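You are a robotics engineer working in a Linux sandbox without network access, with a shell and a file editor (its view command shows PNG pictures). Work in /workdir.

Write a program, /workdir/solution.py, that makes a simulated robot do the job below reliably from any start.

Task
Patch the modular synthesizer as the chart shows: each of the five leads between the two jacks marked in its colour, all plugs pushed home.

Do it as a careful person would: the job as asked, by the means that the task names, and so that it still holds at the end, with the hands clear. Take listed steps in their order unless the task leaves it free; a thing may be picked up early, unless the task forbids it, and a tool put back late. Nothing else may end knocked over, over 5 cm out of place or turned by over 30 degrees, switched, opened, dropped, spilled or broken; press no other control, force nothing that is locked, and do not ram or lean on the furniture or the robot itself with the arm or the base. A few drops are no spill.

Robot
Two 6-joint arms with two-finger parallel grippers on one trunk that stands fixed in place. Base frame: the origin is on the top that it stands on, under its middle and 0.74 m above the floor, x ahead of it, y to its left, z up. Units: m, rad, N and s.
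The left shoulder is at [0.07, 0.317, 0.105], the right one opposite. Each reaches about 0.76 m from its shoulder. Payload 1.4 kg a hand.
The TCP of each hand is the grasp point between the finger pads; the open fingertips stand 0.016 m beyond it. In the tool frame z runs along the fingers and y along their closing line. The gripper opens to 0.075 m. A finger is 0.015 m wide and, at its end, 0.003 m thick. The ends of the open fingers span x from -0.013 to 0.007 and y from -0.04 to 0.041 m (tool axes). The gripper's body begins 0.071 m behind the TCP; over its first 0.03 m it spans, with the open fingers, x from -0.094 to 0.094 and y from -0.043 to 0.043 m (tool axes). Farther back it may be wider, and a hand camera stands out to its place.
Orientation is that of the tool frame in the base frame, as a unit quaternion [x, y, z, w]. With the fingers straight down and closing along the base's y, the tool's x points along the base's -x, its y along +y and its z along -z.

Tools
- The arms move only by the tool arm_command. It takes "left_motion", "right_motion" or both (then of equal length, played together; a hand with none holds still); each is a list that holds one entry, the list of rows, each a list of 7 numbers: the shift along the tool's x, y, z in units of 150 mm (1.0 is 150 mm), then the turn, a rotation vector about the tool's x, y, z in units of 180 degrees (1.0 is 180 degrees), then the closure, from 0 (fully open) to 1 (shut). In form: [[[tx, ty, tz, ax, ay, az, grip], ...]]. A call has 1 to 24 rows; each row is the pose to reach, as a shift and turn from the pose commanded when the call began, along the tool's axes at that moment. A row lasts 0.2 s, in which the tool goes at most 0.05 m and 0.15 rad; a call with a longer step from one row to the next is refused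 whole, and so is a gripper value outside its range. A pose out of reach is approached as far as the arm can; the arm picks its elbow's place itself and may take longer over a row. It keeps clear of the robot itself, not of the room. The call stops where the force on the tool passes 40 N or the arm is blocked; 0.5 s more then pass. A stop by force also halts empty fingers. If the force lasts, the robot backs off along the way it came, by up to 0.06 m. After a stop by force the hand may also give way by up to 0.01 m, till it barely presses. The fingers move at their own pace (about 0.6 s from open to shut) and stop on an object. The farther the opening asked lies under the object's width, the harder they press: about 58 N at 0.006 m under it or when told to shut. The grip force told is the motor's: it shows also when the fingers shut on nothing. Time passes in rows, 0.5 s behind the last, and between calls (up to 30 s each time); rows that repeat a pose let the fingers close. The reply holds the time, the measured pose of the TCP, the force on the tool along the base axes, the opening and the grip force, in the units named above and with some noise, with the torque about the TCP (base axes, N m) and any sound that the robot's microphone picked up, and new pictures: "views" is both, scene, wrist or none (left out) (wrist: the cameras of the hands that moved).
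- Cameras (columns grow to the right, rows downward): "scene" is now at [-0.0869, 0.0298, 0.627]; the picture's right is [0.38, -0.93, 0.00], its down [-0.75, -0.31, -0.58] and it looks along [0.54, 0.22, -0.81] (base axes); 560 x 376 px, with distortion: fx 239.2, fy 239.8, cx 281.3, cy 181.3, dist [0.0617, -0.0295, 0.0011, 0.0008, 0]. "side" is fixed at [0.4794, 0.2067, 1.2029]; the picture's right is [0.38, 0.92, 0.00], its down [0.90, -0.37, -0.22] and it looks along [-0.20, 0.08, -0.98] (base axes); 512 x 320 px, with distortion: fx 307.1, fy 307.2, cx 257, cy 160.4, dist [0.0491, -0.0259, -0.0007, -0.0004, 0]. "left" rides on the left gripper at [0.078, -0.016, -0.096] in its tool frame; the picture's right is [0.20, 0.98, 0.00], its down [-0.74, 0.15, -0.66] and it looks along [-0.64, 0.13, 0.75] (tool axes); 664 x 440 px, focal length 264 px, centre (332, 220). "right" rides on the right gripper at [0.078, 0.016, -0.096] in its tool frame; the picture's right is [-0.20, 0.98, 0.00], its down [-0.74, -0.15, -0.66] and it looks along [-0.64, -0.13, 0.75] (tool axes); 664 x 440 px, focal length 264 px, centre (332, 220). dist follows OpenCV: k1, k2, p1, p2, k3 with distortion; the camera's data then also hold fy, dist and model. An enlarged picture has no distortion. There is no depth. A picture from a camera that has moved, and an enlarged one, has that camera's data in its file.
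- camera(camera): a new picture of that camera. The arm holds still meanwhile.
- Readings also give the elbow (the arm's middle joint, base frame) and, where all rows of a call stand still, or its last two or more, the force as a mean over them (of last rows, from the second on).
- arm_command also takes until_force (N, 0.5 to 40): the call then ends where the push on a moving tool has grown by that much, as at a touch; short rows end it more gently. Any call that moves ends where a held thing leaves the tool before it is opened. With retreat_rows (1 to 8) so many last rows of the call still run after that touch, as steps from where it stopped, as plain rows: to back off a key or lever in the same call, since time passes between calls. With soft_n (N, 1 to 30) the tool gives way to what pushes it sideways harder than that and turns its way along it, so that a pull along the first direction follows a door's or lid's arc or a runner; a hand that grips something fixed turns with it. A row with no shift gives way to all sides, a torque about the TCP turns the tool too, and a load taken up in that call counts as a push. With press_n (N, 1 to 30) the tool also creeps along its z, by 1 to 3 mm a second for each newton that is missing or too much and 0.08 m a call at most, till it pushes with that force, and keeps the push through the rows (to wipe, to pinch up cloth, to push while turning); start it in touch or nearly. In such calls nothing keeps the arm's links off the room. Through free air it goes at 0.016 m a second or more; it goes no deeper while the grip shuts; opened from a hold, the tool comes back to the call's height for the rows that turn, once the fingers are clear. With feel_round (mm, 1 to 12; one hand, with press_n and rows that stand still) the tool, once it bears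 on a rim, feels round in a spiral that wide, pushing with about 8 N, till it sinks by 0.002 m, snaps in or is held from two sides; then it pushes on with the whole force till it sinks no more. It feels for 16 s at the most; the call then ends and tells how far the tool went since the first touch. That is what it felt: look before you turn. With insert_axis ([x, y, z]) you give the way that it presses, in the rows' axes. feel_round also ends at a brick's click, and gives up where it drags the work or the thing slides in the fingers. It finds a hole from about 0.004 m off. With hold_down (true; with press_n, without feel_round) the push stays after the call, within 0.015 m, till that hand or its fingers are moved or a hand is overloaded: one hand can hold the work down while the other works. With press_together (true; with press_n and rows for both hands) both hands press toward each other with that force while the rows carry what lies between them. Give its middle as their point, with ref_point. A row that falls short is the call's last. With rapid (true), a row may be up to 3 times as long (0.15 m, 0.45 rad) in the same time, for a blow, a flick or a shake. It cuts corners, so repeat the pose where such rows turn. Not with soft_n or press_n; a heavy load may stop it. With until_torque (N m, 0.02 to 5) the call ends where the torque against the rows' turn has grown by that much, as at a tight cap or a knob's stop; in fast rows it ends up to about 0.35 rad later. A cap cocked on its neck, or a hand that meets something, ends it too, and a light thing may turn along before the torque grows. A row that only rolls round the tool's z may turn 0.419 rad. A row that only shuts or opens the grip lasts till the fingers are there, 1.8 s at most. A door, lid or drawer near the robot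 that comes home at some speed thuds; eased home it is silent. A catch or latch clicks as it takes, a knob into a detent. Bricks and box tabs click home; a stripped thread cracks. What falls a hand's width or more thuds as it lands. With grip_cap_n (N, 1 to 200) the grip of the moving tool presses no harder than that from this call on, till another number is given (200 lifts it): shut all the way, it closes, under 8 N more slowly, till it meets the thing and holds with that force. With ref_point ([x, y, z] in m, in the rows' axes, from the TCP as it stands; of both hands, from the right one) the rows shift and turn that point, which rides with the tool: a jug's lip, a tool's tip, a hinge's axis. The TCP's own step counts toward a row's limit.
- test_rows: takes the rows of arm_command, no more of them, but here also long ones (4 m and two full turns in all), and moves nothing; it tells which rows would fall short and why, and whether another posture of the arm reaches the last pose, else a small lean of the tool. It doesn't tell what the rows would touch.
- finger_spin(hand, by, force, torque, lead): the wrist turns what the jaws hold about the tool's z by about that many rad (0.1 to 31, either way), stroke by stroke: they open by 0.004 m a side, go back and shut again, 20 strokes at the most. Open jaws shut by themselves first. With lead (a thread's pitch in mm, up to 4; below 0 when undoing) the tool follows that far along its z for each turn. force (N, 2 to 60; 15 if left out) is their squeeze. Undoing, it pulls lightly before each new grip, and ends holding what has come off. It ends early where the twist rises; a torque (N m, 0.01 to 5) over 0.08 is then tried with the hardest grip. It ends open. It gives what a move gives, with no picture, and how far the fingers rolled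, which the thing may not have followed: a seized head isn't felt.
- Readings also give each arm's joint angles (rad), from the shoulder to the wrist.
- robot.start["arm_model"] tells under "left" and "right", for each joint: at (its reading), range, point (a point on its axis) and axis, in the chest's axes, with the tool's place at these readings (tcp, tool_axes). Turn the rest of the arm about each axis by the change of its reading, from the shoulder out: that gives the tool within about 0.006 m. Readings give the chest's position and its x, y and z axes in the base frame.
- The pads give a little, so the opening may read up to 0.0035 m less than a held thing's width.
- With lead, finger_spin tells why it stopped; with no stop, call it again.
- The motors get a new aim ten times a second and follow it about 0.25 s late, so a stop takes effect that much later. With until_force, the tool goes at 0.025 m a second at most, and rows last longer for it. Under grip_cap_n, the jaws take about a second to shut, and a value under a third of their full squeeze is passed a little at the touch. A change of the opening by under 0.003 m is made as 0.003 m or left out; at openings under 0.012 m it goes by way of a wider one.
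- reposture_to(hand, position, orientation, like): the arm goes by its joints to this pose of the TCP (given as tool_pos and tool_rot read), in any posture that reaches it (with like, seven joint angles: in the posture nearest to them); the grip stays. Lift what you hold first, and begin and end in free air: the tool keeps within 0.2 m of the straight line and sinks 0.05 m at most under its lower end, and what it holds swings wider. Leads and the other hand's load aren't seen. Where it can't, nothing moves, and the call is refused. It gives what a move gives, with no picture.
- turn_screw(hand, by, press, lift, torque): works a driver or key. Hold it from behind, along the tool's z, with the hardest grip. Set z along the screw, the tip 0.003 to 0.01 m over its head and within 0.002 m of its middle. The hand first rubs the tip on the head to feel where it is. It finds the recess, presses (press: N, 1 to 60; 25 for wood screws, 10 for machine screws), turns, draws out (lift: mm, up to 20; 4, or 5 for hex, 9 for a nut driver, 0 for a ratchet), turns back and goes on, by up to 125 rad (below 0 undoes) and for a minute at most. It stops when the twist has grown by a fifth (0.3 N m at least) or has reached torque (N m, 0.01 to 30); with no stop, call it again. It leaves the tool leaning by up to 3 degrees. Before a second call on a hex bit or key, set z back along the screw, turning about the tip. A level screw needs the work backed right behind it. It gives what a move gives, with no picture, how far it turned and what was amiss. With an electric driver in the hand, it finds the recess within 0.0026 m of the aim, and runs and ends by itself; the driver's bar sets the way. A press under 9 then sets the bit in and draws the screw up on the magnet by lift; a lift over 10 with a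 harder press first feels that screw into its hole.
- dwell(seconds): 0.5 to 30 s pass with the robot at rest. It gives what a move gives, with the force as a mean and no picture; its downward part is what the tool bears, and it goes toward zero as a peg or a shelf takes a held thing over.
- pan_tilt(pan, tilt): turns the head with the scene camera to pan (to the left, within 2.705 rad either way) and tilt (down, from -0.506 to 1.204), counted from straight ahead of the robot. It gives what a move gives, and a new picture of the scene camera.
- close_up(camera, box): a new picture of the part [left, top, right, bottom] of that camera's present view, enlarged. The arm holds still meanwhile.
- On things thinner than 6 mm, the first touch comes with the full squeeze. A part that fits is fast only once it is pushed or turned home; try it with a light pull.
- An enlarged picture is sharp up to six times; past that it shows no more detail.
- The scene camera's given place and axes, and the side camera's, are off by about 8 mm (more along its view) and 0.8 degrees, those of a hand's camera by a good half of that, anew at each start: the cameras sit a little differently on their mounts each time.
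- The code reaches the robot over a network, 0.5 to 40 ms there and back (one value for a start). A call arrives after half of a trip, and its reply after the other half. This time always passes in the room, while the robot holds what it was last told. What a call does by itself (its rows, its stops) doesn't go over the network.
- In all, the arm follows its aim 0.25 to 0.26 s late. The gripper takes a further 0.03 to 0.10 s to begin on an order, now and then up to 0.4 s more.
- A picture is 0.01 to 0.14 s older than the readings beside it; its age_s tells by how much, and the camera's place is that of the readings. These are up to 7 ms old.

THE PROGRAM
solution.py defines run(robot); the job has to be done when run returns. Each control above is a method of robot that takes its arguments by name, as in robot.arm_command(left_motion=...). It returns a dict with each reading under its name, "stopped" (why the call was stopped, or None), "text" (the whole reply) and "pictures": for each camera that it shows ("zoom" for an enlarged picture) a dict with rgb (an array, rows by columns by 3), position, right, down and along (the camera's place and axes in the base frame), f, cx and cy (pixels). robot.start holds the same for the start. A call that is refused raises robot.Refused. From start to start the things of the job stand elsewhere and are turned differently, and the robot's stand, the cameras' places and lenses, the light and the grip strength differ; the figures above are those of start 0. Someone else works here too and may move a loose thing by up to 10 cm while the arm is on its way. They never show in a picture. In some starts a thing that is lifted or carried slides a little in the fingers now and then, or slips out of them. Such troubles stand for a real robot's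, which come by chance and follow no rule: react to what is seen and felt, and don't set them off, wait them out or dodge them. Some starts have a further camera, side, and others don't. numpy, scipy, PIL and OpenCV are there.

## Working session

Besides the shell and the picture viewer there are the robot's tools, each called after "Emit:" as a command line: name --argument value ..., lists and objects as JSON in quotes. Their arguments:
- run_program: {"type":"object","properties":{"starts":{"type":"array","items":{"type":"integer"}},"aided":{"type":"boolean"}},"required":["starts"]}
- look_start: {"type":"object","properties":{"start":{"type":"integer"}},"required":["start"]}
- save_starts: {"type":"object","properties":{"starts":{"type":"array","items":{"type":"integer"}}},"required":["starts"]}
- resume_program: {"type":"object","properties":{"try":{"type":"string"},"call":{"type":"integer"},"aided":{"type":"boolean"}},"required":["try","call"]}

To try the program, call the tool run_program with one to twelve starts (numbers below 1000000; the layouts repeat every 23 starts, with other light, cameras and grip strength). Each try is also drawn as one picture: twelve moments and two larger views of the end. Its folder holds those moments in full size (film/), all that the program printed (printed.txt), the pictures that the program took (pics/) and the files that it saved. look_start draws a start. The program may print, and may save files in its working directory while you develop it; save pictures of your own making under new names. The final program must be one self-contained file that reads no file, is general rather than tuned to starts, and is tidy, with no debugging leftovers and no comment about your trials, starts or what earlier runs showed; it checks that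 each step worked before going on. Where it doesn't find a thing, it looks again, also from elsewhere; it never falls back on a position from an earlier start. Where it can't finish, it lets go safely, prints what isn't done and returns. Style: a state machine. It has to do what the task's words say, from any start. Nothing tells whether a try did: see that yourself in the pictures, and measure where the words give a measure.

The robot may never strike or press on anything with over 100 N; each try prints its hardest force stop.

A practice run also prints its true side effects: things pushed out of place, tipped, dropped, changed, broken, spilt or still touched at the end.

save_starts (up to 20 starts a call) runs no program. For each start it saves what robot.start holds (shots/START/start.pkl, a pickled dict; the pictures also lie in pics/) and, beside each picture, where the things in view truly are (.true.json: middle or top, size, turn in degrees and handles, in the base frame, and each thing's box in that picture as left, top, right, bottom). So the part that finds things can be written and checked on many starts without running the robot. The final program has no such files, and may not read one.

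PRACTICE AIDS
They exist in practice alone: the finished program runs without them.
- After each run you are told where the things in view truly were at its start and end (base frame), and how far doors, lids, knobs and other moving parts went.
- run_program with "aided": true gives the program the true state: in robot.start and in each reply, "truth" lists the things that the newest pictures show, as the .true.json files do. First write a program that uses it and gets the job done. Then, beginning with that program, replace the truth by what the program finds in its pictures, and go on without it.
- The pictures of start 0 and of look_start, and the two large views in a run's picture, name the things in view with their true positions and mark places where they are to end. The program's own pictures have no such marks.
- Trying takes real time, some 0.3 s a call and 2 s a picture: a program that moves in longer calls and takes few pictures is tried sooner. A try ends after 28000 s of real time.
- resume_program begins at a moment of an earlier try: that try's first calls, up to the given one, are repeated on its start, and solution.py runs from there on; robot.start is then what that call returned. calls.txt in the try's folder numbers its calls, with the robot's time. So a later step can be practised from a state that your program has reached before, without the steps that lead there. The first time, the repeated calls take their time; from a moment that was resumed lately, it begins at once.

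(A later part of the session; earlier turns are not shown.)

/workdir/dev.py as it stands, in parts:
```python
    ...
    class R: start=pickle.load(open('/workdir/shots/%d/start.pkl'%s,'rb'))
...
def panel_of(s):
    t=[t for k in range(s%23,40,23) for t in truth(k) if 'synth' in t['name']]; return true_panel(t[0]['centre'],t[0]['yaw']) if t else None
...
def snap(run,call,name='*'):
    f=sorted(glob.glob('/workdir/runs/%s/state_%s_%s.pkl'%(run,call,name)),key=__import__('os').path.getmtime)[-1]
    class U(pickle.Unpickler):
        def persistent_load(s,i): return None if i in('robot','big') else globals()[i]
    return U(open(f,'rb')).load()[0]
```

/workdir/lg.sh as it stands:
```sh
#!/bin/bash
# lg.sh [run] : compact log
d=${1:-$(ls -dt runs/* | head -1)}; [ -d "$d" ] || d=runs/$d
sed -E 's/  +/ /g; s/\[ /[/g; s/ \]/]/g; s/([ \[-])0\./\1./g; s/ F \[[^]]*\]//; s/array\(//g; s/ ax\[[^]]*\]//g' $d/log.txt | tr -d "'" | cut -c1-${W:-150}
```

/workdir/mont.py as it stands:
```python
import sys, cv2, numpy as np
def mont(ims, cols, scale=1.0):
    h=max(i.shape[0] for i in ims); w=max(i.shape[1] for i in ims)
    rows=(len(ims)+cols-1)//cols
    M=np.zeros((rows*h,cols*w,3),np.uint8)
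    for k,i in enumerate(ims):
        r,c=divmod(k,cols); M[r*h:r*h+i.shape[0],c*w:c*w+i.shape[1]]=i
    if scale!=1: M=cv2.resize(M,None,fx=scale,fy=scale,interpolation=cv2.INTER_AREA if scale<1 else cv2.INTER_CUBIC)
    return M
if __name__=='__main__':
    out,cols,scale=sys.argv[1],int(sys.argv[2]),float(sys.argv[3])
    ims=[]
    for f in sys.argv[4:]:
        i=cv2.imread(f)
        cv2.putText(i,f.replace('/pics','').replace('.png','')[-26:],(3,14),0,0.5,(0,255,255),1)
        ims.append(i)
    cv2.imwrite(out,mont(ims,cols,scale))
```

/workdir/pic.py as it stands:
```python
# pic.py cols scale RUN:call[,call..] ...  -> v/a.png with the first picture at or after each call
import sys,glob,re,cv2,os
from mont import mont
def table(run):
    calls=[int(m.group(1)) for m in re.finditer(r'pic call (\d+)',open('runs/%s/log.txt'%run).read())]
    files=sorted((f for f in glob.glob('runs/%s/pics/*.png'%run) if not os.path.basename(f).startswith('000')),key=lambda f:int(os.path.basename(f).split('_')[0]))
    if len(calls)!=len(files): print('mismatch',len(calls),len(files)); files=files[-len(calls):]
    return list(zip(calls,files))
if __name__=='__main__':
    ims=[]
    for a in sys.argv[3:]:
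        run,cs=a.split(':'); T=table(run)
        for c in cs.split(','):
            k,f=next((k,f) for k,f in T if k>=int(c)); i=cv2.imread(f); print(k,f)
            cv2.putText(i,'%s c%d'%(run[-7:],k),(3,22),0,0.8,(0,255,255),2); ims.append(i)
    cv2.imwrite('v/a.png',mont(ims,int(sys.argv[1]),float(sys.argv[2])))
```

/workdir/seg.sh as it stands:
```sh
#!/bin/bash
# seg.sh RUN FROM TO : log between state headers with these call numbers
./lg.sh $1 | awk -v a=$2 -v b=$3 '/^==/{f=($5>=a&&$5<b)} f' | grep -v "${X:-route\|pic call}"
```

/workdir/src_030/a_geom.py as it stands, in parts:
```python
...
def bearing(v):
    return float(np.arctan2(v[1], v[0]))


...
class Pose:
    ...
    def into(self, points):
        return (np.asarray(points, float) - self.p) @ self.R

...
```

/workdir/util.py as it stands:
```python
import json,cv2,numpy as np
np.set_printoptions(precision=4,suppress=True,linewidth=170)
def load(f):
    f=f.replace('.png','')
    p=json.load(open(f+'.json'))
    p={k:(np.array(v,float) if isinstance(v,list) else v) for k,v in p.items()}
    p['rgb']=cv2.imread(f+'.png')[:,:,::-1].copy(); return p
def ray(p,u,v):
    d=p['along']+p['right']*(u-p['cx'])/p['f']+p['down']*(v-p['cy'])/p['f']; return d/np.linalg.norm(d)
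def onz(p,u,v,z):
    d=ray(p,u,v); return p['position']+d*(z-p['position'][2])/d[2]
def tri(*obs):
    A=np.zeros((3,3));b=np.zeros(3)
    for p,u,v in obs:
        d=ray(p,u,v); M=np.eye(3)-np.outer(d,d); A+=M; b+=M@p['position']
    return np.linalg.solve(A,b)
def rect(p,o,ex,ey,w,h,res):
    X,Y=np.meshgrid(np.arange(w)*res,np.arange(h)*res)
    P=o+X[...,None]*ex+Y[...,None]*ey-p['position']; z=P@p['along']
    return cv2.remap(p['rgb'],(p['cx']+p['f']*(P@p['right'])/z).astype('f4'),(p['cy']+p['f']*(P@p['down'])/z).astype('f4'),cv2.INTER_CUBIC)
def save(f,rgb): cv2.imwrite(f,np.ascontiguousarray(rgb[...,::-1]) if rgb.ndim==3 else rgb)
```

```bash
cd /workdir && cat src/c_plug.py
```

```text
# ------------------------------------------------------------------ colours and plugs

# Log ratios red/green and blue/green.
CHROMA = {"red": [(1.35, -0.25), (0.85, -0.10)], "yellow": [(0.18, -1.0)], "green": [(-0.72, -0.85)],
          "blue": [(-0.52, 0.60)], "purple": [(0.68, 0.74)], "ground": [(0.23, -0.42), (0.04, -0.08), (0.58, -0.50)]}

# Outlines as (distance behind the tip, radius).
SHAFT = [(0.0, 0.0017), (0.0025, 0.0032), (0.030, 0.0032)]
BARREL = [(0.030, 0.006), (0.031, 0.007), (0.062, 0.007), (0.065, 0.0052)]
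BOOT = [(0.065, 0.0042), (0.075, 0.0028)]
SHAFT_LENGTH, BARREL_MIDDLE, BARREL_RADIUS, PLUG_LENGTH = 0.030, 0.0475, 0.007, 0.075


def colour_maps(view):
    """For each lead colour, how surely each pixel has it (0 to 1)."""
    if not hasattr(view, "maps"):
        log = np.log(cv2.GaussianBlur(view.rgb.astype(np.float32), (0, 0), 0.7) + 7.0)
        a, b = log[..., 0] - log[..., 1], log[..., 2] - log[..., 1]
        weights = {name: sum(np.exp(-np.hypot(a - p, b - q) / 0.09) for p, q in shades) for name, shades in CHROMA.items()}
        total = sum(weights.values()) + 1e-30
        view.maps = {name: (weight / total).astype(np.float32) for name, weight in weights.items() if name != "ground"}
    return view.maps


class Plug:
    """A plug by the middle of its barrel and the direction in which its tip points."""

    def __init__(self, colour, middle, axis, score=0.0):
        self.colour, self.middle, self.axis, self.score = colour, np.array(middle, float), unit(axis), score

    def point(self, behind_tip):
        return self.middle + (BARREL_MIDDLE - behind_tip) * self.axis

    @property
    def tip(self):
        return self.point(0.0)

    def moved(self, pose):
        return Plug(self.colour, pose.out(self.middle), pose.R @ self.axis, self.score)

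    def shifted(self, delta):
        return Plug(self.colour, self.middle + delta, self.axis, self.score)

    def frame(self, eye):
        side = unit(np.cross(self.axis, eye - self.middle))
        return Pose(self.middle, np.column_stack([self.axis, side, np.cross(self.axis, side)]))


def silhouette(view, frame, outline, count):
    """Evenly spread points (in the plug's frame), pixels and outward normals of a turned part's silhouette."""
    angles = np.linspace(0, 2 * np.pi, 48, endpoint=False)
    points = np.concatenate([np.column_stack([0 * angles + BARREL_MIDDLE - s, r * np.cos(angles), r * np.sin(angles)])
                             for s, r in outline])
    pixels = view.project(frame.out(points))
    order = cv2.convexHull(pixels.astype(np.float32), returnPoints=False).ravel()
    order = np.r_[order, order[0]]
    along = np.r_[0, np.cumsum(np.linalg.norm(np.diff(pixels[order], axis=0), axis=1))]
    at = (np.arange(count) + 0.5) / count * along[-1]
    local = np.column_stack([np.interp(at, along, points[order, k]) for k in range(3)])
    edge = np.diff(pixels[order], axis=0)[np.clip(np.searchsorted(along, at) - 1, 0, len(order) - 2)]
    normals = unit(np.column_stack([edge[:, 1], -edge[:, 0]]))
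    spots = view.project(frame.out(local))
    normals *= np.sign(np.sum(normals * (spots - spots.mean(axis=0)), axis=1))[:, None]
    return local, spots, normals, pixels[order[:-1]].astype(np.float32)


def barrel_outline(view, frame):
    """The border of the coloured patch that the barrel makes in the picture."""
    local, spots, normals, hull = silhouette(view, frame, BARREL, 100)
    nearer = BOOT if frame.into(view.pose.p)[0] < 0 else SHAFT
    local2, spots2, normals2, hull2 = silhouette(view, frame, nearer, 40)

    def depth(polygon, pixels):
        return np.array([cv2.pointPolygonTest(polygon, (float(u), float(v)), True) for u, v in pixels])

    pixel = view.f * 0.001 / frame_depth(view, frame)
    free, cut = depth(hull2, spots) < -0.3 * pixel, depth(hull, spots2) > 0.8 * pixel
    return np.r_[local[free], local2[cut]], np.r_[spots[free], spots2[cut]], np.r_[normals[free], -normals2[cut]]


def frame_depth(view, frame):
    return max(view.pose.into(frame.p)[2], 0.02)


def colour_edges(view, colour, spots, normals, reach, width):
    """Along each normal, the offset at which the colour ends, and how clearly."""
    step = max(width / 6, 0.25)
    n, k = int(reach / step) + 1, max(int(round(width / step)), 2)
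    offsets = np.arange(-n - 2 * k, n + 2 * k + 1) * step
    pixels = spots[:, None] + offsets[None, :, None] * normals[:, None]
    member = view.sample(colour_maps(view)[colour], pixels)
    sums = np.cumsum(member, axis=1)
    at = np.arange(2 * k, 2 * k + 2 * n + 1)
    drop = ((sums[:, at - 1] - sums[:, at - 1 - k]) - (sums[:, at + k] - sums[:, at])) / k
    best = at[np.argmax(drop - 0.15 * np.abs(offsets[at]) / reach, axis=1)]
    clarity = np.clip(drop.max(axis=1), 0, 1) * view.inside(pixels[:, [0, -1]]).all(axis=1)
    rgb = view.sample(view.rgb, pixels).astype(float)
    window = np.take_along_axis(rgb, (best[:, None] + np.arange(-k, k + 1))[..., None], axis=1)
    inner, outer = window[:, :k // 2 + 1].mean(axis=1), window[:, -(k // 2 + 1):].mean(axis=1)
    contrast = inner - outer
    share = np.sum((window - outer[:, None]) * contrast[:, None], axis=2) / (np.sum(contrast ** 2, axis=1) + 1)[:, None]
    return offsets[best] + (np.clip(share, 0, 1).sum(axis=1) - k - 0.5) * step, clarity


def fit_plug(view, plug, prior, hidden=None, reaches=(0.007, 0.004, 0.002, 0.001, 0.001)):
    """Fit the barrel's outline to the picture.

    `prior` gives a plug's deviations from what is known, in standard deviations, and `hidden` tells which
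    points of the outline may be covered. The result's score is the share of the outline that fits.
    """
    for reach in reaches:
        frame = plug.frame(view.pose.p)
        scale = view.f / frame_depth(view, frame)
        local, spots, normals = barrel_outline(view, frame)
        if hidden is not None:
            free = ~hidden(frame.out(local))
            local, spots, normals = local[free], spots[free], normals[free]
        if len(local) < 12:
            return Plug(plug.colour, plug.middle, plug.axis)
        offset, clarity = colour_edges(view, plug.colour, spots, normals, reach * scale, max(0.0008 * scale, 2.0))
        edges, weight = spots + offset[:, None] * normals, np.clip((clarity - 0.25) / 0.35, 0, 1)
        doubt = max(0.15 * reach * scale, 0.5)

        def moved(x):
            return frame * Pose(x[:3], exp_rot([0.0, x[3], x[4]]))

        def misses(x):
            return np.sum((view.project(moved(x).out(local)) - edges) * normals, axis=1)

        def residuals(x):
            miss, pose = misses(x) / doubt, moved(x)
            robust = np.sign(miss) * np.sqrt(np.log1p(miss ** 2))
            return np.r_[0.5 * weight * robust, prior(Plug(plug.colour, pose.p, pose.R[:, 0]))]

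        x = least_squares(residuals, np.zeros(5), x_scale=[0.001] * 3 + [0.03] * 2, max_nfev=25).x
        score = np.mean((weight > 0.3) & (np.abs(misses(x)) < max(0.0005 * scale, 1.0)))
        plug = Plug(plug.colour, moved(x).p, moved(x).R[:, 0], score)
    return plug


def bar_kernel(angle, step, along, across):
    """An averaging kernel over a bar that spans `along` in the direction `angle`, and `across` on both sides."""
    n = int(np.hypot(max(np.abs(along)), across[1]) / step) + 1
    dx, dy = np.mgrid[-n:n + 1, -n:n + 1] * step
    u, v = dx * np.cos(angle) + dy * np.sin(angle), np.abs(dy * np.cos(angle) - dx * np.sin(angle))
    bar = (u >= along[0]) & (u <= along[1]) & (v >= across[0]) & (v <= across[1])
    return (bar / bar.sum()).astype(np.float32)


def tip_evidence(view, plug):
    """Positive if the dark boot and the cord lie at the plug's tail and the bare shaft at its tip."""
    side = unit(np.cross(plug.axis, view.pose.p - plug.middle))

    def strip(image, distances, width):
        points = plug.middle + np.multiply.outer(distances, plug.axis)[:, None] \
            + np.multiply.outer(np.linspace(-width, width, 9), side)
        return view.sample(image, view.project(points)).astype(float)

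    def tailness(sign):
        light = strip(view.rgb, sign * np.linspace(0.021, 0.026, 6), 0.002).max(axis=2)
        cord = strip(colour_maps(view)[plug.colour], sign * np.linspace(0.030, 0.042, 7), 0.004).max(axis=1)
        return cord.mean() - 0.7 * np.log(np.percentile(light, 70) + 15)

    return tailness(-1) - tailness(1)


def colour_beyond(view, plug):
    """How much the colour goes on past the barrel's two ends (0 to 2), as it does along a cord near the camera."""
    frame = plug.frame(view.pose.p)
    _, spots, normals, _ = silhouette(view, frame, BARREL, 100)
    outside = view.sample(colour_maps(view)[plug.colour],
                          (spots + normals * 0.003 * view.f / frame_depth(view, frame))[None])[0]
    forwards = normals @ unit(view.project(plug.tip) - view.project(plug.middle))
    return outside[forwards > 0.7].mean() + outside[forwards < -0.7].mean()


def resting_height(axis):
    """How high the middle of a plug is over what it rests on."""
    return max(-BARREL_MIDDLE * axis[2] + 0.001, BARREL_RADIUS * np.hypot(*axis[:2]) + 0.015 * abs(axis[2]))


def off_surface(plug, height):
    """By how many standard deviations a plug fails to rest on a level surface; it may hang by its cord."""
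    gap = (plug.middle[2] - resting_height(plug.axis) - height) / 0.003
    return 1.5 * np.sqrt(np.log1p(gap ** 2)) if gap > 0 else gap


def tracked_plug(view, known, height):
    """The plug that lies or hangs about as it did when it was seen from elsewhere."""
    def prior(plug):
        return [off_surface(plug, height), *(plug.axis - known.axis) / 0.1, *(plug.middle - known.middle) / 0.015]

    shifts = [0 * UP] + [0.011 * heading(angle) for angle in np.radians(np.arange(0, 360, 60))]
    guesses = [fit_plug(view, known.shifted(shift), prior, reaches=(0.006, 0.003)) for shift in shifts]
    plug = fit_plug(view, max(guesses, key=lambda guess: guess.score), prior, reaches=(0.002, 0.001))
    plug.score -= 0.25 * colour_beyond(view, plug)
    return plug


def resting_plug(view, colour, place, along, height):
    """The plug, lying or propped on its tip, that best explains a bar seen at `place` on a level surface."""
    def prior(plug):
        return [off_surface(plug, height), plug.axis[2] / 0.3]

    def merit(plug):
        return plug.score + 0.2 * np.clip(tip_evidence(view, plug), -1, 0.7) - 0.1 * abs(plug.axis[2])

    sight = unit(place - view.pose.p)
    across = unit(sight - sight @ along * along)
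    guesses = []
    for share in np.sin(np.radians([0, 22, 45, 70])) / -across[2]:
        for sign in (1, -1) if share < 1 else ():
            axis = share * across + sign * np.sqrt(1 - share ** 2) * along
            middle = place + sight * (height + resting_height(axis) - place[2]) / sight[2]
            guesses.append(fit_plug(view, Plug(colour, middle, axis), prior, reaches=(0.005, 0.0025)))
    return max((fit_plug(view, plug, prior, reaches=(0.002, 0.001)) for plug in sorted(guesses, key=merit)[-3:]), key=merit)


def lying_plugs(view, colour, centre, half, height, in_sight):
    """The plugs of a colour on a level surface, within `half` of `centre`, at places that `in_sight` allows."""
    step = 0.001
    xs, ys = (np.arange(c - half, c + half, step) for c in centre[:2])
    places = grid(xs, ys) + UP * (height + BARREL_RADIUS)
    pixels = view.project(places)
    member = view.sample(colour_maps(view)[colour], pixels) * (view.inside(pixels) & in_sight(places))
    solid = member
    for operation, size in ((cv2.MORPH_CLOSE, 3), (cv2.MORPH_OPEN, 9)):
        solid = cv2.morphologyEx(solid, operation, cv2.getStructuringElement(cv2.MORPH_ELLIPSE, (size, size)))
    if solid.max() < 0.5:
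        return []
    angles = np.radians(np.arange(0, 180, 10))
    match = np.array([cv2.filter2D(0.5 * (member + solid), -1, bar_kernel(a, step, (-0.018, 0.018), (0, 0.0062)))
                      - 0.7 * cv2.filter2D(solid, -1, bar_kernel(a, step, (-0.018, 0.018), (0.012, 0.016)))
                      for a in angles])
    best, plugs = match.max(axis=0), []
    for _ in range(4):
        i, j = np.unravel_index(best.argmax(), best.shape)
        if best[i, j] < 0.4:
            break
        along, offset = heading(angles[match[:, i, j].argmax()]), places - places[i, j]
        bar = (np.abs(offset @ along) < 0.034) & (np.abs(offset @ np.cross(UP, along)) < 0.012)
        best[bar] = 0
        weight = solid[bar] * (solid[bar] > 0.4) + 1e-9
        plugs.append(resting_plug(view, colour, weight @ places[bar] / weight.sum(), along, height))
        plugs[-1].score -= 0.25 * colour_beyond(view, plugs[-1])
    return plugs


def standing_plug(view, colour, panel, jack):
    """The plug that stands in a jack; its `rise` tells by how much it is short of home."""
    def prior(plug):
        return np.r_[(panel.into(plug.middle) - jack_place(jack))[:2] / 0.0003, (plug.axis @ panel.R)[:2] / 0.02]

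    middles = [panel.out(jack_place(jack) + UP * (BARREL_MIDDLE - depth)) for depth in (SHAFT_LENGTH, 0.021, 0.012)]
    plug = max((fit_plug(view, Plug(colour, middle, -panel.R[:, 2]), prior, reaches=(0.004, 0.002, 0.0015))
                for middle in middles), key=lambda fit: fit.score)
    plug.rise = panel.into(plug.middle)[2] - BARREL_MIDDLE + SHAFT_LENGTH
    return plug


def caught_cords(view, panel, jack):
    """Cords that run out from under a standing plug's barrel, the clearest first.

    Each is given by its place a little way out, its direction, and the side on which it passes the shaft (panel's frame).
    """
    foot, eye, runs = jack_place(jack), panel.into(view.pose.p), []
    for angle, turn, slope in product(np.radians(np.arange(0, 360, 10)), np.radians([-120, -90, -65, 65, 90, 120]), (0, 0.25, 0.5)):
        runs.append((foot + 0.0055 * heading(angle) + 0.002 * UP, unit(heading(angle + turn) + slope * UP), heading(angle)))
    starts, ways, sides = np.transpose(runs, (1, 0, 2))
    points = starts[:, None] + np.linspace(0.003, 0.024, 15)[:, None] * ways[:, None]
    flank = 0.0042 * unit(np.cross(ways[:, None], eye - points))
    spot, top = view.project(panel.out([foot + 0.002 * UP, foot + 0.036 * UP]))
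    pixels = [view.project(panel.out(points + k * flank)) for k in (0, -1, 1)]
    seen = rod_distance(pixels[0], spot, top) > 0.0085 * view.f / np.linalg.norm(eye - foot)
    scores = np.max([np.sum(seen * (view.sample(member, pixels[0]) - 0.7 * view.sample(member, pixels[1])
                                    - 0.7 * view.sample(member, pixels[2])), axis=1)
                     for member in colour_maps(view).values()], axis=0) / np.maximum(seen.sum(axis=1), 9)
    cords = []
    for k in np.argsort(-scores):
        if scores[k] > 0.5 and all(ways[k] @ way < 0.5 for _, way, _ in cords):
            cords.append((starts[k] + 0.023 * ways[k], ways[k], sides[k]))
    return cords


# Where the pads hold a plug, in the tool frame, and how far behind its tip: by the barrel, or by the cord.
PINCH, PINCH_AT, CORD_AT = np.array([-0.003, 0.0, 0.011]), 0.051, 0.088
FINGERTIP = 0.016


def pitch_in_hand(held):
    """The angle from the fingers' direction to a held plug's, counted towards the camera's side."""
    return float(np.arctan2(held.axis[0], held.axis[2]))


def pinch_on(held):
    """The point of a held plug's axis that lies between the pads."""
    return held.middle + (PINCH - held.middle) @ held.axis * held.axis


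def plug_in_hand(colour, pitch, pinch=PINCH, behind_tip=PINCH_AT):
    axis = np.array([np.sin(pitch), 0, np.cos(pitch)])
    return Plug(colour, pinch + (behind_tip - BARREL_MIDDLE) * axis, axis)


def shaft_end(view, plug):
    """The pixel of the plug's tip, by the outline of the shaft's end near where it is expected; None if it is not seen."""
    _, spots, normals, _ = silhouette(view, plug.frame(view.pose.p), SHAFT[:2] + [(0.010, SHAFT[1][1])], 60)
    tip, millimetre = view.project(plug.tip), 0.001 * view.f / view.pose.into(plug.tip)[2]
    ahead = unit(tip - view.project(plug.middle))
    light = np.log(cv2.GaussianBlur(view.rgb.astype(np.float32).mean(axis=2), (0, 0), 0.2 * millimetre) + 10)
    slopes = np.dstack(np.gradient(light)[::-1]) * millimetre
    steps = grid(np.arange(-12, 13, 0.2), np.arange(-1, 1.1, 0.2)).reshape(-1, 3)[:, :2]
    shifts = millimetre * steps @ [ahead, [-ahead[1], ahead[0]]]

    def edge(part, beyond=0.0):
        slope = view.sample(slopes, shifts[:, None] + spots[part] + beyond * millimetre * ahead)
        return np.mean((np.sum(slope * normals[part], axis=2) ** 2 / (np.sum(slope ** 2, axis=2) + 0.0005)) ** 3, axis=1)

    cap, sides = normals @ ahead > 0.3, np.abs(normals @ ahead) < 0.15
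    match = 0.6 * edge(cap) + 0.4 * edge(sides) - 0.3 * edge(sides, 7.0) - 0.015 * np.abs(steps[:, 0] - 1)
    return tip + shifts[match.argmax()] if match.max() > 0.55 else None


def held_plug(view, expected):
    """The plug between the fingers, from a hand camera's view whose pose is given in the tool frame."""
    maps = colour_maps(view)
    member, foreign = maps[expected.colour], cv2.dilate(sum(maps.values()) - maps[expected.colour], np.ones((15, 15)))

    def hidden(points):
        eye = view.pose.p
        at_fingertips = points[:, 0] + np.maximum(points[:, 2] - FINGERTIP, 0) * (eye[0] - points[:, 0]) / (points[:, 2] - eye[2])
        return ((points[:, 1] - points[:, 1].mean()) * np.sign(eye[1]) > 0.0042) & (at_fingertips < 0.011) \
            | (view.sample(foreign, view.project(points)[None])[0] > 0.9)

    def prior(plug):
        miss = np.cross(plug.middle - PINCH, plug.axis)[1]
        return [plug.middle[1] / 0.004, plug.axis[1] / 0.025, miss / 0.006, (plug.middle - PINCH) @ plug.axis / 0.015]

    def unmoved(plug):
        return np.r_[plug.middle - expected.middle, plug.tip - expected.tip] / 0.0001

    def merit(plug):
        swing = abs(wrap(pitch_in_hand(plug) - pitch_in_hand(expected)))
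        return plug.score - 0.1 * swing - expected.score * min(0.6 * swing + 30 * np.linalg.norm(plug.tip - expected.tip), 0.15)

    along, across = np.mgrid[-0.027:0.0271:0.003, -0.0105:0.0106:0.007]
    sign, guesses = np.where((np.abs(along) < 0.017) & (np.abs(across) < 0.007), 1.0, -0.7), []
    for pitch in pitch_in_hand(expected) + np.radians(np.arange(-108, 109, 6)):
        for behind_tip in np.arange(0.033, 0.0651, 0.004):
            plug = plug_in_hand(expected.colour, pitch, pinch_on(expected), behind_tip)
            points = plug.frame(view.pose.p).out(np.stack([along, across, 0 * along], -1))
            guesses.append((np.sum(view.sample(member, view.project(points)) * sign), pitch, plug))
    guesses.sort(key=lambda guess: -guess[0])
    other = next(guess for guess in guesses if abs(guess[1] - guesses[0][1]) > 0.35)
    fits = [fit_plug(view, plug, prior, hidden) for plug in (guesses[0][2], other[2], expected)]
    best = max(*fits, *(fit_plug(view, expected, known, hidden, (0.0015, 0.001)) for known in (prior, unmoved)), key=merit)
    if best.score < 0.7:
        nearby = [plug_in_hand(expected.colour, pitch_in_hand(expected) + change, PINCH + [x, 0, z], BARREL_MIDDLE)
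                  for change, x, z in product((-0.4, 0, 0.4), (-0.008, 0, 0.008), (-0.008, 0, 0.008))]
        fits = sorted((fit_plug(view, plug, prior, hidden, (0.005, 0.003)) for plug in nearby), key=merit)
        best = max(best, *(fit_plug(view, plug, prior, hidden, (0.002, 0.001, 0.001)) for plug in fits[-4:]), key=merit)
    for change, slide in product((-0.13, 0.13), (-0.004, 0.004)):
        if best.score < 0.85:
            axis = exp_rot([0, change, 0]) @ best.axis
            best = max(best, fit_plug(view, Plug(best.colour, best.middle + slide * axis, axis), prior, hidden), key=merit)
    end = shaft_end(view, best) if abs(pitch_in_hand(best)) < 0.5 else None
    if end is None:
        return best
    lead = 0.0011 * np.cross([0, 1, 0], unit(best.tip - view.pose.p))  # the barrel's outline puts the tip that far short
    whole = fit_plug(view, best, lambda plug: np.r_[prior(plug), view.project(plug.tip + lead) - end], hidden,
                     (0.004, 0.002, 0.001, 0.001))
    return whole.shifted(lead) if whole.score > 0.6 * best.score else best
```

```bash
cd /workdir && X="route\| T t" W=190 ./seg.sh 030_start6 141 175 | head -44; echo; X="route\| T t" W=190 ./seg.sh 030_start1 866 893 | head -30
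```

```text
== choose_lead yellow call 141 t162
== search yellow call 141 t162
 pic call 142 close_up scene (y, [.24, -.002, .007], 89) (y, [.203, .284, .074], 1)
 loose [yellow [.2177 .0054 .0321] dir-34 pitch136 s0.53]
 grip (left, True, .051, yellow [.2177 .0054 .0321] dir-34 pitch136 s0.53, [., ., -1.]), 149)
== approach yellow call 142 t162
 pic call 146 close_up left (y, [.24, -.002, .007], 89) (y, [.203, .284, .074], 1)
 loose [yellow [.23 .0092 .014] dir-52 pitch98 s0.67]
 grip (left, True, .051, yellow [.23 .0092 .014] dir-52 pitch98 s0.67, [.09, -.1 , -.99]), 131)
 l t171.3 p [.225 .018 .041] z [.09 -.1 -.99] f132 err [1.4 .6 -.8] o .0324 .1
 pic call 148 close_up left (y, [.24, -.002, .007], 89) (y, [.203, .284, .074], 1)
 loose [yellow [.2318 .0107 .0127] dir-51 pitch98 s0.74]
 grip (left, True, .051, yellow [.2318 .0107 .0127] dir-51 pitch98 s0.74, [.09, -.1 , -.99]), 132)
 l t172.6 p [.225 .019 .041] z [.09 -.1 -.99] f132 err [-.1 .2 .4] o .0324 .0
 l t173.3 p [.225 .018 .041] z [.1 -.1 -.99] f132 err [. -.3 .7] o .0324 .0
== take yellow call 150 t173
 l t174.6 p [.224 .011 .029] z [.09 -.14 -.99] f132 err [-3.1 -4.3 14.8] o .0324 .1
 l t175.3 p [.225 .012 .03] z [.1 -.13 -.99] f132 err [-1.5 -4.8 4.2] o .0324 .0
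 l t176.8 p [.226 .011 .032] z [.09 -.13 -.99] f132 err [-.1 -6. 6.1] o .0 36.4
 l t177.8 p [.226 .014 .03] z [.1 -.12 -.99] f132 err [-. -2.7 4.2] o .0331 .0
 l t178.9 p [.22 .023 .08] z [.09 -.1 -.99] f132 err [-1.3 -.3 -2.8] o .0331 .0
== approach yellow call 155 t179
 pic call 157 close_up left (y, [.244, -.001, .007], 90) (y, [.203, .283, .074], 0)
 loose [yellow [.2309 .0123 .014] dir-41 pitch98 s0.81]
 grip (left, True, .051, yellow [.2309 .0123 .014] dir-41 pitch98 s0.81, [.1 , -.1 , -.99]), 134)
 l t181.2 p [.223 .019 .044] z [.1 -.11 -.99] f134 err [-.6 -.6 2.7] o .0331 .0
 pic call 159 close_up left (y, [.244, -.001, .007], 90) (y, [.203, .283, .074], 0)
 loose [yellow [.2341 .0107 .0123] dir-40 pitch96 s0.81]
 grip (left, True, .051, yellow [.2341 .0107 .0123] dir-40 pitch96 s0.81, [.1 , -.1 , -.99]), 135)
 l t182.5 p [.225 .019 .04] z [.1 -.1 -.99] f134 err [-1.3 .8 .4] o .0331 .0
 l t183.2 p [.226 .018 .04] z [.1 -.1 -.99] f135 err [-1.7 1.1 .1] o .0331 .0
== take yellow call 161 t183
 l t184.5 p [.228 .012 .018] z [.1 -.11 -.99] f135 err [-2.1 -2. 4.1] o .0331 .1
 l t185.2 p [.228 .012 .018] z [.1 -.11 -.99] f135 err [-2.4 -1.7 7.1] o .0331 .2
 l t185.9 p [.228 .013 .018] z [.1 -.11 -.99] f135 err [-2. -2.1 2.9] o .0331 .0
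 l t191.8 p [.228 .013 .018] z [.1 -.11 -.99] f135 err [-1.9 -2.1 2.8] o .0259 54.0
 l t192.8 p [.23 .014 .018] z [.1 -.11 -.99] f135 err [-.8 -1. 2.9] o .0331 .2
 l t194.1 p [.221 .023 .08] z [.09 -.09 -.99] f135 err [-1.4 .8 -2.7] o .0331 .1
== approach yellow call 167 t194
 pic call 169 close_up left (y, [.244, .001, .007], 90) (y, [.203, .283, .074], 0)
 loose [yellow [.2316 .0134 .0123] dir-44 pitch97 s0.78]
 grip (left, True, .051, yellow [.2316 .0134 .0123] dir-44 pitch97 s0.78, [.11, -.09, -.99]), 139)
 l t196.1 p [.223 .019 .041] z [.11 -.1 -.99] f138 err [-.9 -1.2 1.5] o .0331 .0
 pic call 171 close_up left (y, [.244, .001, .007], 90) (y, [.203, .283, .074], 0)

== choose_lead green call 866 t891
== search blue call 866 t891
 pic call 867 close_up scene (b, [.341, -.024, .007], 90) (b, [.356, -.026, .007], 90)
 loose [blue [.3419 -.0377 .009] dir101 pitch-49 s0.59]
 grip (left, True, .051, blue [.3419 -.0377 .009] dir101 pitch-49 s0.59, [., ., -1.]), 101)
== approach blue call 867 t891
 pic call 873 close_up left (b, [.341, -.024, .007], 90) (b, [.356, -.026, .007], 90)
 loose [blue [.3376 -.0337 .0089] dir96 pitch-122 s0.78, blue [.3538 -.0356 .0094] dir105 pitch-97 s0.70]
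 grip (left, True, .051, blue [.3376 -.0337 .0089] dir96 pitch-122 s0.78, [., ., -1.]), 96)
 l t905.2 p [.339 -.033 .038] z [-.01 -. -1.] f96 err [1.2 1.1 -.2] o .0332 .1
 pic call 875 close_up left (b, [.341, -.024, .007], 90) (b, [.356, -.026, .007], 90)
 loose [blue [.3375 -.0337 .009] dir96 pitch-121 s0.74]
 grip (left, True, .051, blue [.3375 -.0337 .009] dir96 pitch-121 s0.74, [., ., -1.]), 96)
 l t907.0 p [.338 -.032 .036] z [-.01 . -1.] f96 err [.8 1.8 -1.5] o .0332 .1
 l t907.7 p [.338 -.034 .037] z [-. . -1.] f96 err [.8 1.9 -2.7] o .0332 .1
== take blue call 877 t908
 l t909.0 p [.343 -.033 .026] z [.04 . -1.] f96 err [5.9 3.3 12.8] o .0332 .2
 l t909.7 p [.34 -.033 .028] z [.02 . -1.] f96 err [3.1 3.3 4.9] o .0332 .0
 l t911.0 p [.34 -.034 .029] z [.02 -.01 -1.] f96 err [3.5 1.9 5.9] o .0 35.9
 l t911.9 p [.339 -.034 .029] z [.02 -.01 -1.] f96 err [2.5 1.7 5.6] o .0329 .1
 l t913.0 p [.338 -.033 .076] z [.02 -.03 -1.] f96 err [.5 .9 -5.4] o .0329 .1
== approach blue call 882 t913
 pic call 884 close_up left (b, [.339, -.024, .007], 90) (b, [.357, -.026, .007], 90)
 loose [blue [.3363 -.0345 .0093] dir96 pitch-121 s0.99, blue [.355 -.0359 .0095] dir103 pitch-104 s0.97]
 grip (left, True, .051, blue [.3363 -.0345 .0093] dir96 pitch-121 s0.99, [., ., -1.]), 96)
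 l t915.3 p [.338 -.035 .039] z [-. -. -1.] f96 err [1.8 .2 1.3] o .0329 .1
 pic call 886 close_up left (b, [.339, -.024, .007], 90) (b, [.357, -.026, .007], 90)
 loose [blue [.337 -.0318 .0077] dir96 pitch-112 s0.81, blue [.3554 -.0328 .0084] dir103 pitch-97 s0.69]
 grip (left, True, .051, blue [.337 -.0318 .0077] dir96 pitch-112 s0.81, [., ., -1.]), 96)
 l t916.8 p [.337 -.033 .034] z [-.01 .01 -1.] f96 err [-.1 -.9 -3.5] o .0329 .0
```

```bash
cd /workdir && python3 pic.py 3 0.62 030_start6:142,148,159 030_start1:873,875,886; X="route\| T t" W=170 ./seg.sh 030_start4 268 300 | grep "pic\|grip\|o \.0 \|o \.02" | head -12;  X="route\| T t" W=170 ./seg.sh 030_start4 1388 1430 | grep "pic\|grip\|o \.0 \|o \.02" | head -10; X="route\| T t" W=170 ./seg.sh 030_start11 673 710 | grep "pic\|grip\|o \.0 \|o \.02" | head -10
```

```text
142 runs/030_start6/pics/166_zoom.png
148 runs/030_start6/pics/173_zoom.png
159 runs/030_start6/pics/185_zoom.png
873 runs/030_start1/pics/929_zoom.png
875 runs/030_start1/pics/932_zoom.png
886 runs/030_start1/pics/943_zoom.png
 pic call 271 close_up left (y, [.13, .313, .008], 94) (y, [.282, .446, .007], 90)
 grip (left, True, .051, yellow [.2958 .4531 .0282] dir-71 pitch79 s0.91, [.13, -.39, -.91]), -71)
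 pic call 273 close_up left (y, [.13, .313, .008], 94) (y, [.282, .446, .007], 90)
 grip (left, True, .051, yellow [.2949 .4493 .0311] dir-71 pitch103 s0.93, [.09, -.26, -.96]), -71)
 pic call 275 close_up left (y, [.13, .313, .008], 94) (y, [.282, .446, .007], 90)
 grip (left, True, .051, yellow [.2935 .448 .0258] dir-71 pitch69 s0.99, [.13, -.39, -.91]), -71)
 l t278.9 p [.292 .452 .038] z [.14 -.4 -.91] f-71 err [.4 -.5 2.7] o .0 41.4
 pic call 283 close_up left (y, [.13, .313, .008], 94) (y, [.285, .446, .007], 90)
 grip (left, True, .051, yellow [.2969 .4504 .0321] dir-69 pitch93 s0.92, [.14, -.38, -.91]), -69)
 pic call 285 close_up left (y, [.13, .313, .008], 94) (y, [.285, .446, .007], 90)
 grip (left, True, .051, yellow [.2973 .4508 .0292] dir-70 pitch101 s0.92, [.09, -.26, -.96]), -70)
 l t287.9 p [.297 .453 .041] z [.1 -.25 -.96] f-69 err [.8 -.6 .2] o .0 44.2
 pic call 1389 close_up scene (b, [.226, -.034, .007], 90) (b, [.211, -.05, .007], 91)
 grip (left, True, .051, blue [.2157 -.029 .0081] dir-41 pitch99 s0.94, [.11, -.09, -.99]), 142)
 pic call 1395 close_up left (b, [.226, -.034, .007], 90) (b, [.211, -.05, .007], 91)
 grip (left, True, .051, blue [.209 -.0192 .0118] dir-40 pitch94 s0.97, [.11, -.08, -.99]), 143)
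 pic call 1397 close_up left (b, [.226, -.034, .007], 90) (b, [.211, -.05, .007], 91)
 grip (left, True, .051, blue [.2126 -.0199 .0117] dir-40 pitch93 s0.97, [.11, -.08, -.99]), 143)
 l t1847.9 p [.206 -.016 .02] z [.11 -.08 -.99] f143 err [-1.3 -.5 -1.9] o .0259 58.1
 pic call 1406 close_up left (b, [.23, -.032, .007], 90) (b, [.217, -.045, .008], 93)
 grip (left, True, .051, blue [.2114 -.0188 .0115] dir-36 pitch94 s0.89, [.23, -.15, -.96]), 147)
 pic call 1408 close_up left (b, [.23, -.032, .007], 90) (b, [.217, -.045, .008], 93)
 pic call 674 close_up scene (b, [.416, -.034, .007], 90) (b, [.434, -.044, .007], 90)
 grip (left, True, .051, blue [.4182 -.0323 .0073] dir-20 pitch89 s0.59, [.26, -.08, -.96]), 163)
 pic call 687 close_up left (b, [.416, -.034, .007], 90) (b, [.434, -.044, .007], 90)
 grip (left, True, .051, blue [.4346 -.0633 .0087] dir65 pitch97 s0.58, [.19, .06, -.98]), -117)
 pic call 690 close_up left (b, [.416, -.034, .007], 90) (b, [.434, -.044, .007], 90)
 grip (left, True, .051, blue [.4078 -.0607 .0146] dir63 pitch98 s0.82, [., ., -1.]), -112)
 pic call 692 close_up left (b, [.416, -.034, .007], 90) (b, [.434, -.044, .007], 90)
 grip (left, True, .051, blue [.4076 -.0567 .0129] dir63 pitch94 s0.86, [., ., -1.]), -112)
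 l t649.5 p [.405 -.063 .044] z [.01 -.02 -1.] f-112 err [1.5 -2.5 10.8] o .0 38.6
 pic call 701 close_up left (b, [.416, -.034, .007], 90) (b, [.434, -.044, .007], 90)
```

View /workdir/v/a.png

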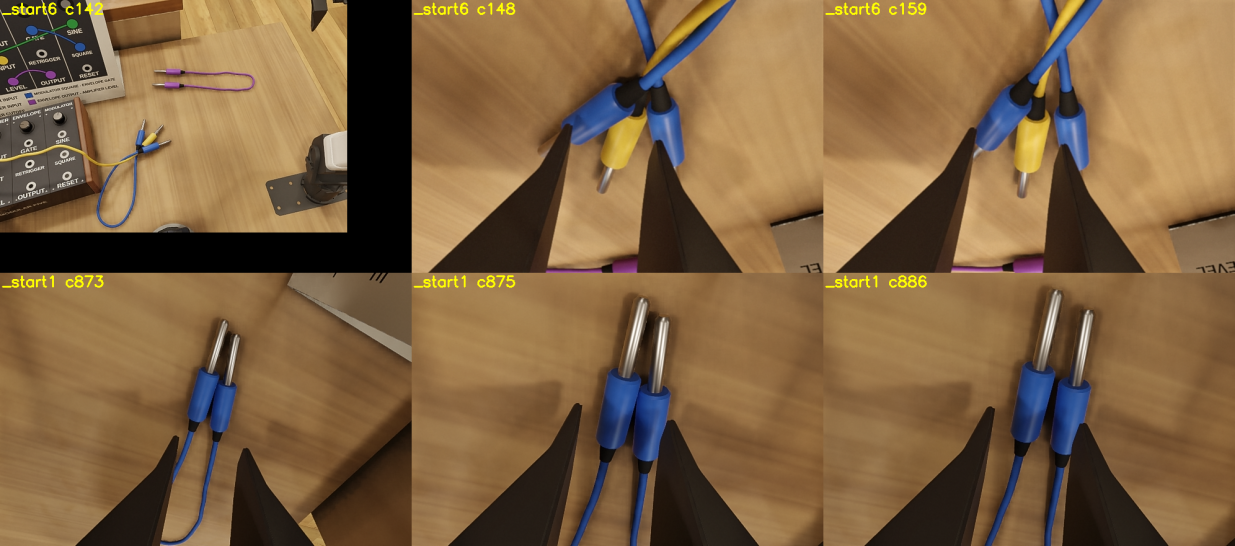

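```bash
cd /workdir && python3 pic.py 3 0.62 030_start4:273,275,1397 030_start11:674,690,692 >/dev/null; python3 - <<'E'
exec(open('dev.py').read())
j=snap('030_start4',268); print(j.room.panel.p,np.degrees(bearing(j.room.panel.R[:,0])), true_panel)
print(panel_of(4).p, np.degrees(bearing(panel_of(4).R[:,0])), panel_of(4).into([.282,.446,.007]))
E
```

```text
[0.2118 0.2268 0.066 ] 2.7981637140653173 <function true_panel at 0x7fd1265bcae0>
[0.211  0.2295 0.066 ] 3.0000000000000004 [ 0.0822  0.2125 -0.059 ]
```

View /workdir/v/a.png

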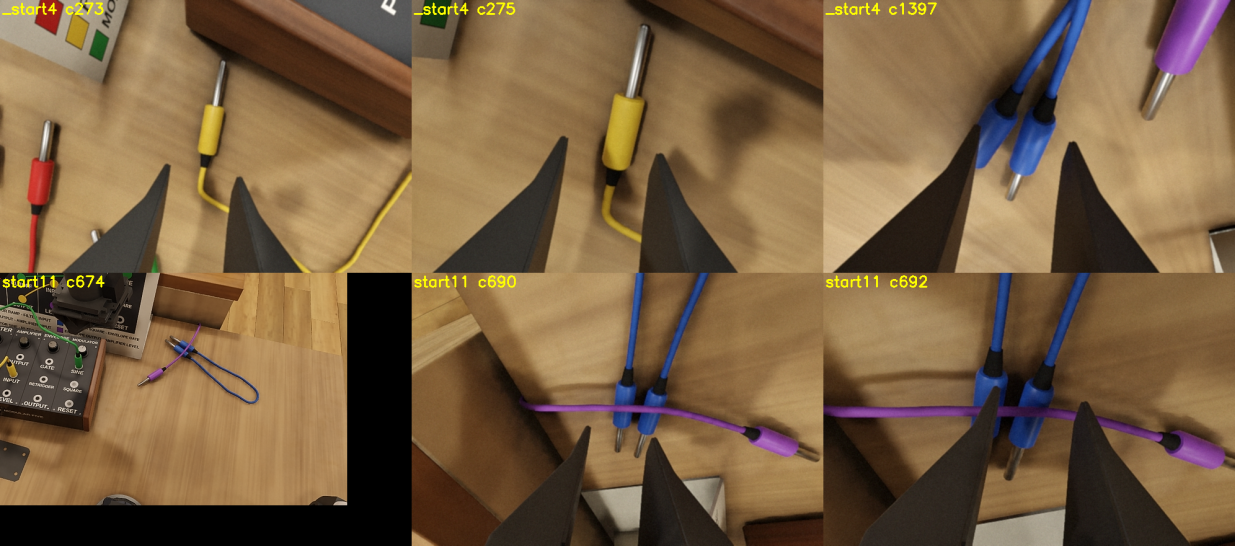

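```bash
cd /workdir && for s in 1 4 6 7 8 9 10 11; do ./lg.sh 030_start$s | awk -v s=$s '/^==/{st=$2; c=$5; col=$3} /^ grip \(left, True/{g=$8" "$9} /^ held/{h=$0; sub(/.*pitch/,"",h); sub(/ tip.*/,"",h); if(st=="turn_plug") last=h; else h0=h; hh=h} /^ pivot/{p=$0; sub(/.*push, /,"",p); gsub(/slant, |strain |,|\)/,"",p); spot=$2" "$3; sub(/\(\[/,"",spot); pre=hh; pc=c} /^ l t/{o=$0; sub(/.* o /,"",o); split(o,a," "); if(p==""||st!="turn_plug") op=a[1]} /^==/||/^HITCH/{ if(p!="" && c!=pc || p!="" && /^HITCH/){ printf "%s:%s %s o%s %s -> %s | %s | %s\n", s,pc,substr(col,1,1),op0,pre,(/^HITCH/?"HITCH":hh),spot,p; p=""} op0=op }' ; done > /tmp/piv.txt; wc -l /tmp/piv.txt; awk '{a=$7+0; if(a>25||a<-25||$7=="HITCH") print}' /tmp/piv.txt | cut -c1-120; echo; awk '{a=$7+0; k=($4+0>0)?"fwd":"rev"; n[k]++; if(a>25||a<-25||$7=="HITCH") f[k]++} END{for(k in n) print k,n[k],f[k]}' /tmp/piv.txt
```

```text
100 /tmp/piv.txt
1:24 y o.0127 88 s0.94 -> 115 s0.72 | .239, .101, | 85 58 [-30. 7.] L0.050 .000 w-11
1:57 y o.0124 -69 s0.88 -> 77 s0.61 | .132, .14 | -4 59 [-10. 21.] L0.048 .000 w-123
1:106 y o.0124 -84 s0.85 -> HITCH | .132, .14 | -4 84 [. 21.] L0.048 .000 w217
1:146 y o.0127 82 s0.69 -> 44 s0.97 | .239, .101, | 85 52 [-30. 7.] L0.050 .000 w-177
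1:377 p o.0127 80 s0.72 -> 51 s0.89 | .236, .105, | 84 50 [-30. 11.] L0.050 .000 w-44
1:1099 b o.0124 -72 s0.83 -> HITCH | .129, .143, | -5 62 [-10. 21.] L0.046 .000 w162
4:25 y o.0124 98 s0.93 -> 57 s0.87 | .26 , | 92 68 [-30. 7.] L0.050 .000 w-12
4:750 p o.0122 86 s0.88 -> 57 s0.88 | .26 , | 92 56 [-30. 7.] L0.050 .000 w-38
4:1196 g o.0118 70 s0.93 -> HITCH | .229, .4 | -83 50 [-20. 9.] L0.051 .000 w17
4:1558 b o.0121 61 s0.69 -> HITCH | .26 , | 95 51 [-10. 7.] L0.048 .000 w89
4:1622 b o.0125 74 s0.58 -> 49 s0.72 | .24 , | 95 54 [-20. 7.] L0.049 .000 w21
4:1681 b o.0125 -66 s0.75 -> HITCH | .148, .095, | 5 56 [-10. 21.] L0.056 .000 w-127
6:47 y o.013 83 s0.85 -> 58 s0.75 | .251, .114, | 94 53 [-30. 9.] L0.048 .000 w31
6:338 p o.013 82 s0.91 -> 64 s0.80 | .245, .108, | 91 52 [-30. 10.] L0.053 .000 w-19
6:594 g o.0126 82 s0.95 -> 53 s1.00 | .235, .452, | -88 52 [-30. 8.] L0.052 .000 w49
6:1359 b o.0119 -72 s0.91 -> HITCH | .134, .139, | 1 52 [-20. 21.] L0.050 .000 w192
6:1484 b o.0126 85 s0.82 -> 54 s0.97 | .245, .112, | 91 55 [-30. 7.] L0.055 .000 w106
6:1789 r o.0126 83 s0.91 -> 50 s0.85 | .243, .465, | -88 53 [-30. 7.] L0.052 .000 w12
6:1846 r o.0126 -71 s0.86 -> 73 s0.50 | .134, .431, | 1 61 [-10. 21.] L0.051 .000 w130
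6:1948 r o.0126 -78 s0.75 -> -67 s0.85 | .134, .431, | 1 68 [-10. 21.] L0.049 .000 w96
6:1973 r o.0126 -67 s0.85 -> HITCH | .134, .431, | 1 57 [-10. 21.] L0.048 .000 w94
6:2033 r o.0126 72 s0.75 -> 61 s0.81 | .243, .465, | -88 52 [-20. 7.] L0.054 .000 w-81
6:2201 r o.0126 -79 s0.80 -> -76 s0.76 | .134, .431, | 1 69 [-10. 21.] L0.047 .000 w111
6:2229 r o.0126 -76 s0.76 -> -37 s0.67 | .134, .431, | 1 66 [-10. 21.] L0.047 .000 w110
6:2251 r o.0126 -37 s0.67 -> -36 s0.65 | .134, .431, | 1 47 [10. 21.] L0.047 .000 w108
6:2311 r o.013 72 s0.68 -> 61 s0.83 | .243, .465, | -88 52 [-20. 7.] L0.050 .000 w-75
8:111 y o.0128 -71 s0.76 -> -37 s0.78 | .148, .167, | -3 51 [-20. 20.] L0.052 .000 w129
8:130 y o.0128 -37 s0.78 -> -35 s0.76 | .148, .167, | -3 47 [10. 20.] L0.050 .000 w130
8:144 y o.0128 -35 s0.76 -> -32 s0.77 | .148, .167, | -3 45 [10. 20.] L0.050 .000 w130
8:331 p o.0124 -69 s0.88 -> -69 s0.94 | .298, .125, | 68 59 [-10. 16.] L0.052 .000 w129
9:291 p o.0125 83 s0.75 -> HITCH | .255, .111, | 92 53 [-30. 9.] L0.050 .000 w-57
9:388 p o.0125 103 s0.76 -> HITCH | .255, .111, | 92 73 [-30. 9.] L0.047 .000 w-54
9:1266 p o.0125 83 s0.86 -> HITCH | .318, .114, | 92 53 [-30. 9.] L0.053 .000 w-34
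9:1343 p o.0125 83 s0.82 -> HITCH | .318, .114, | 92 53 [-30. 9.] L0.050 .000 w-34
9:1415 p o.0128 89 s0.80 -> HITCH | .318, .114, | 92 59 [-30. 9.] L0.051 .000 w-33
9:1485 p o.0128 88 s0.87 -> HITCH | .318, .114, | 92 58 [-30. 9.] L0.053 .000 w-32
11:216 p o.0125 87 s0.83 -> HITCH | .273, .117, | 97 57 [-30. 8.] L0.055 .000 w-42
11:317 p o.0127 79 s0.95 -> HITCH | .273, .117, | 97 49 [-30. 8.] L0.052 .000 w-37
11:419 p o.013 79 s0.90 -> HITCH | .273, .117, | 97 59 [-20. 8.] L0.053 .000 w-38

fwd 48 24
rev 52 15
```

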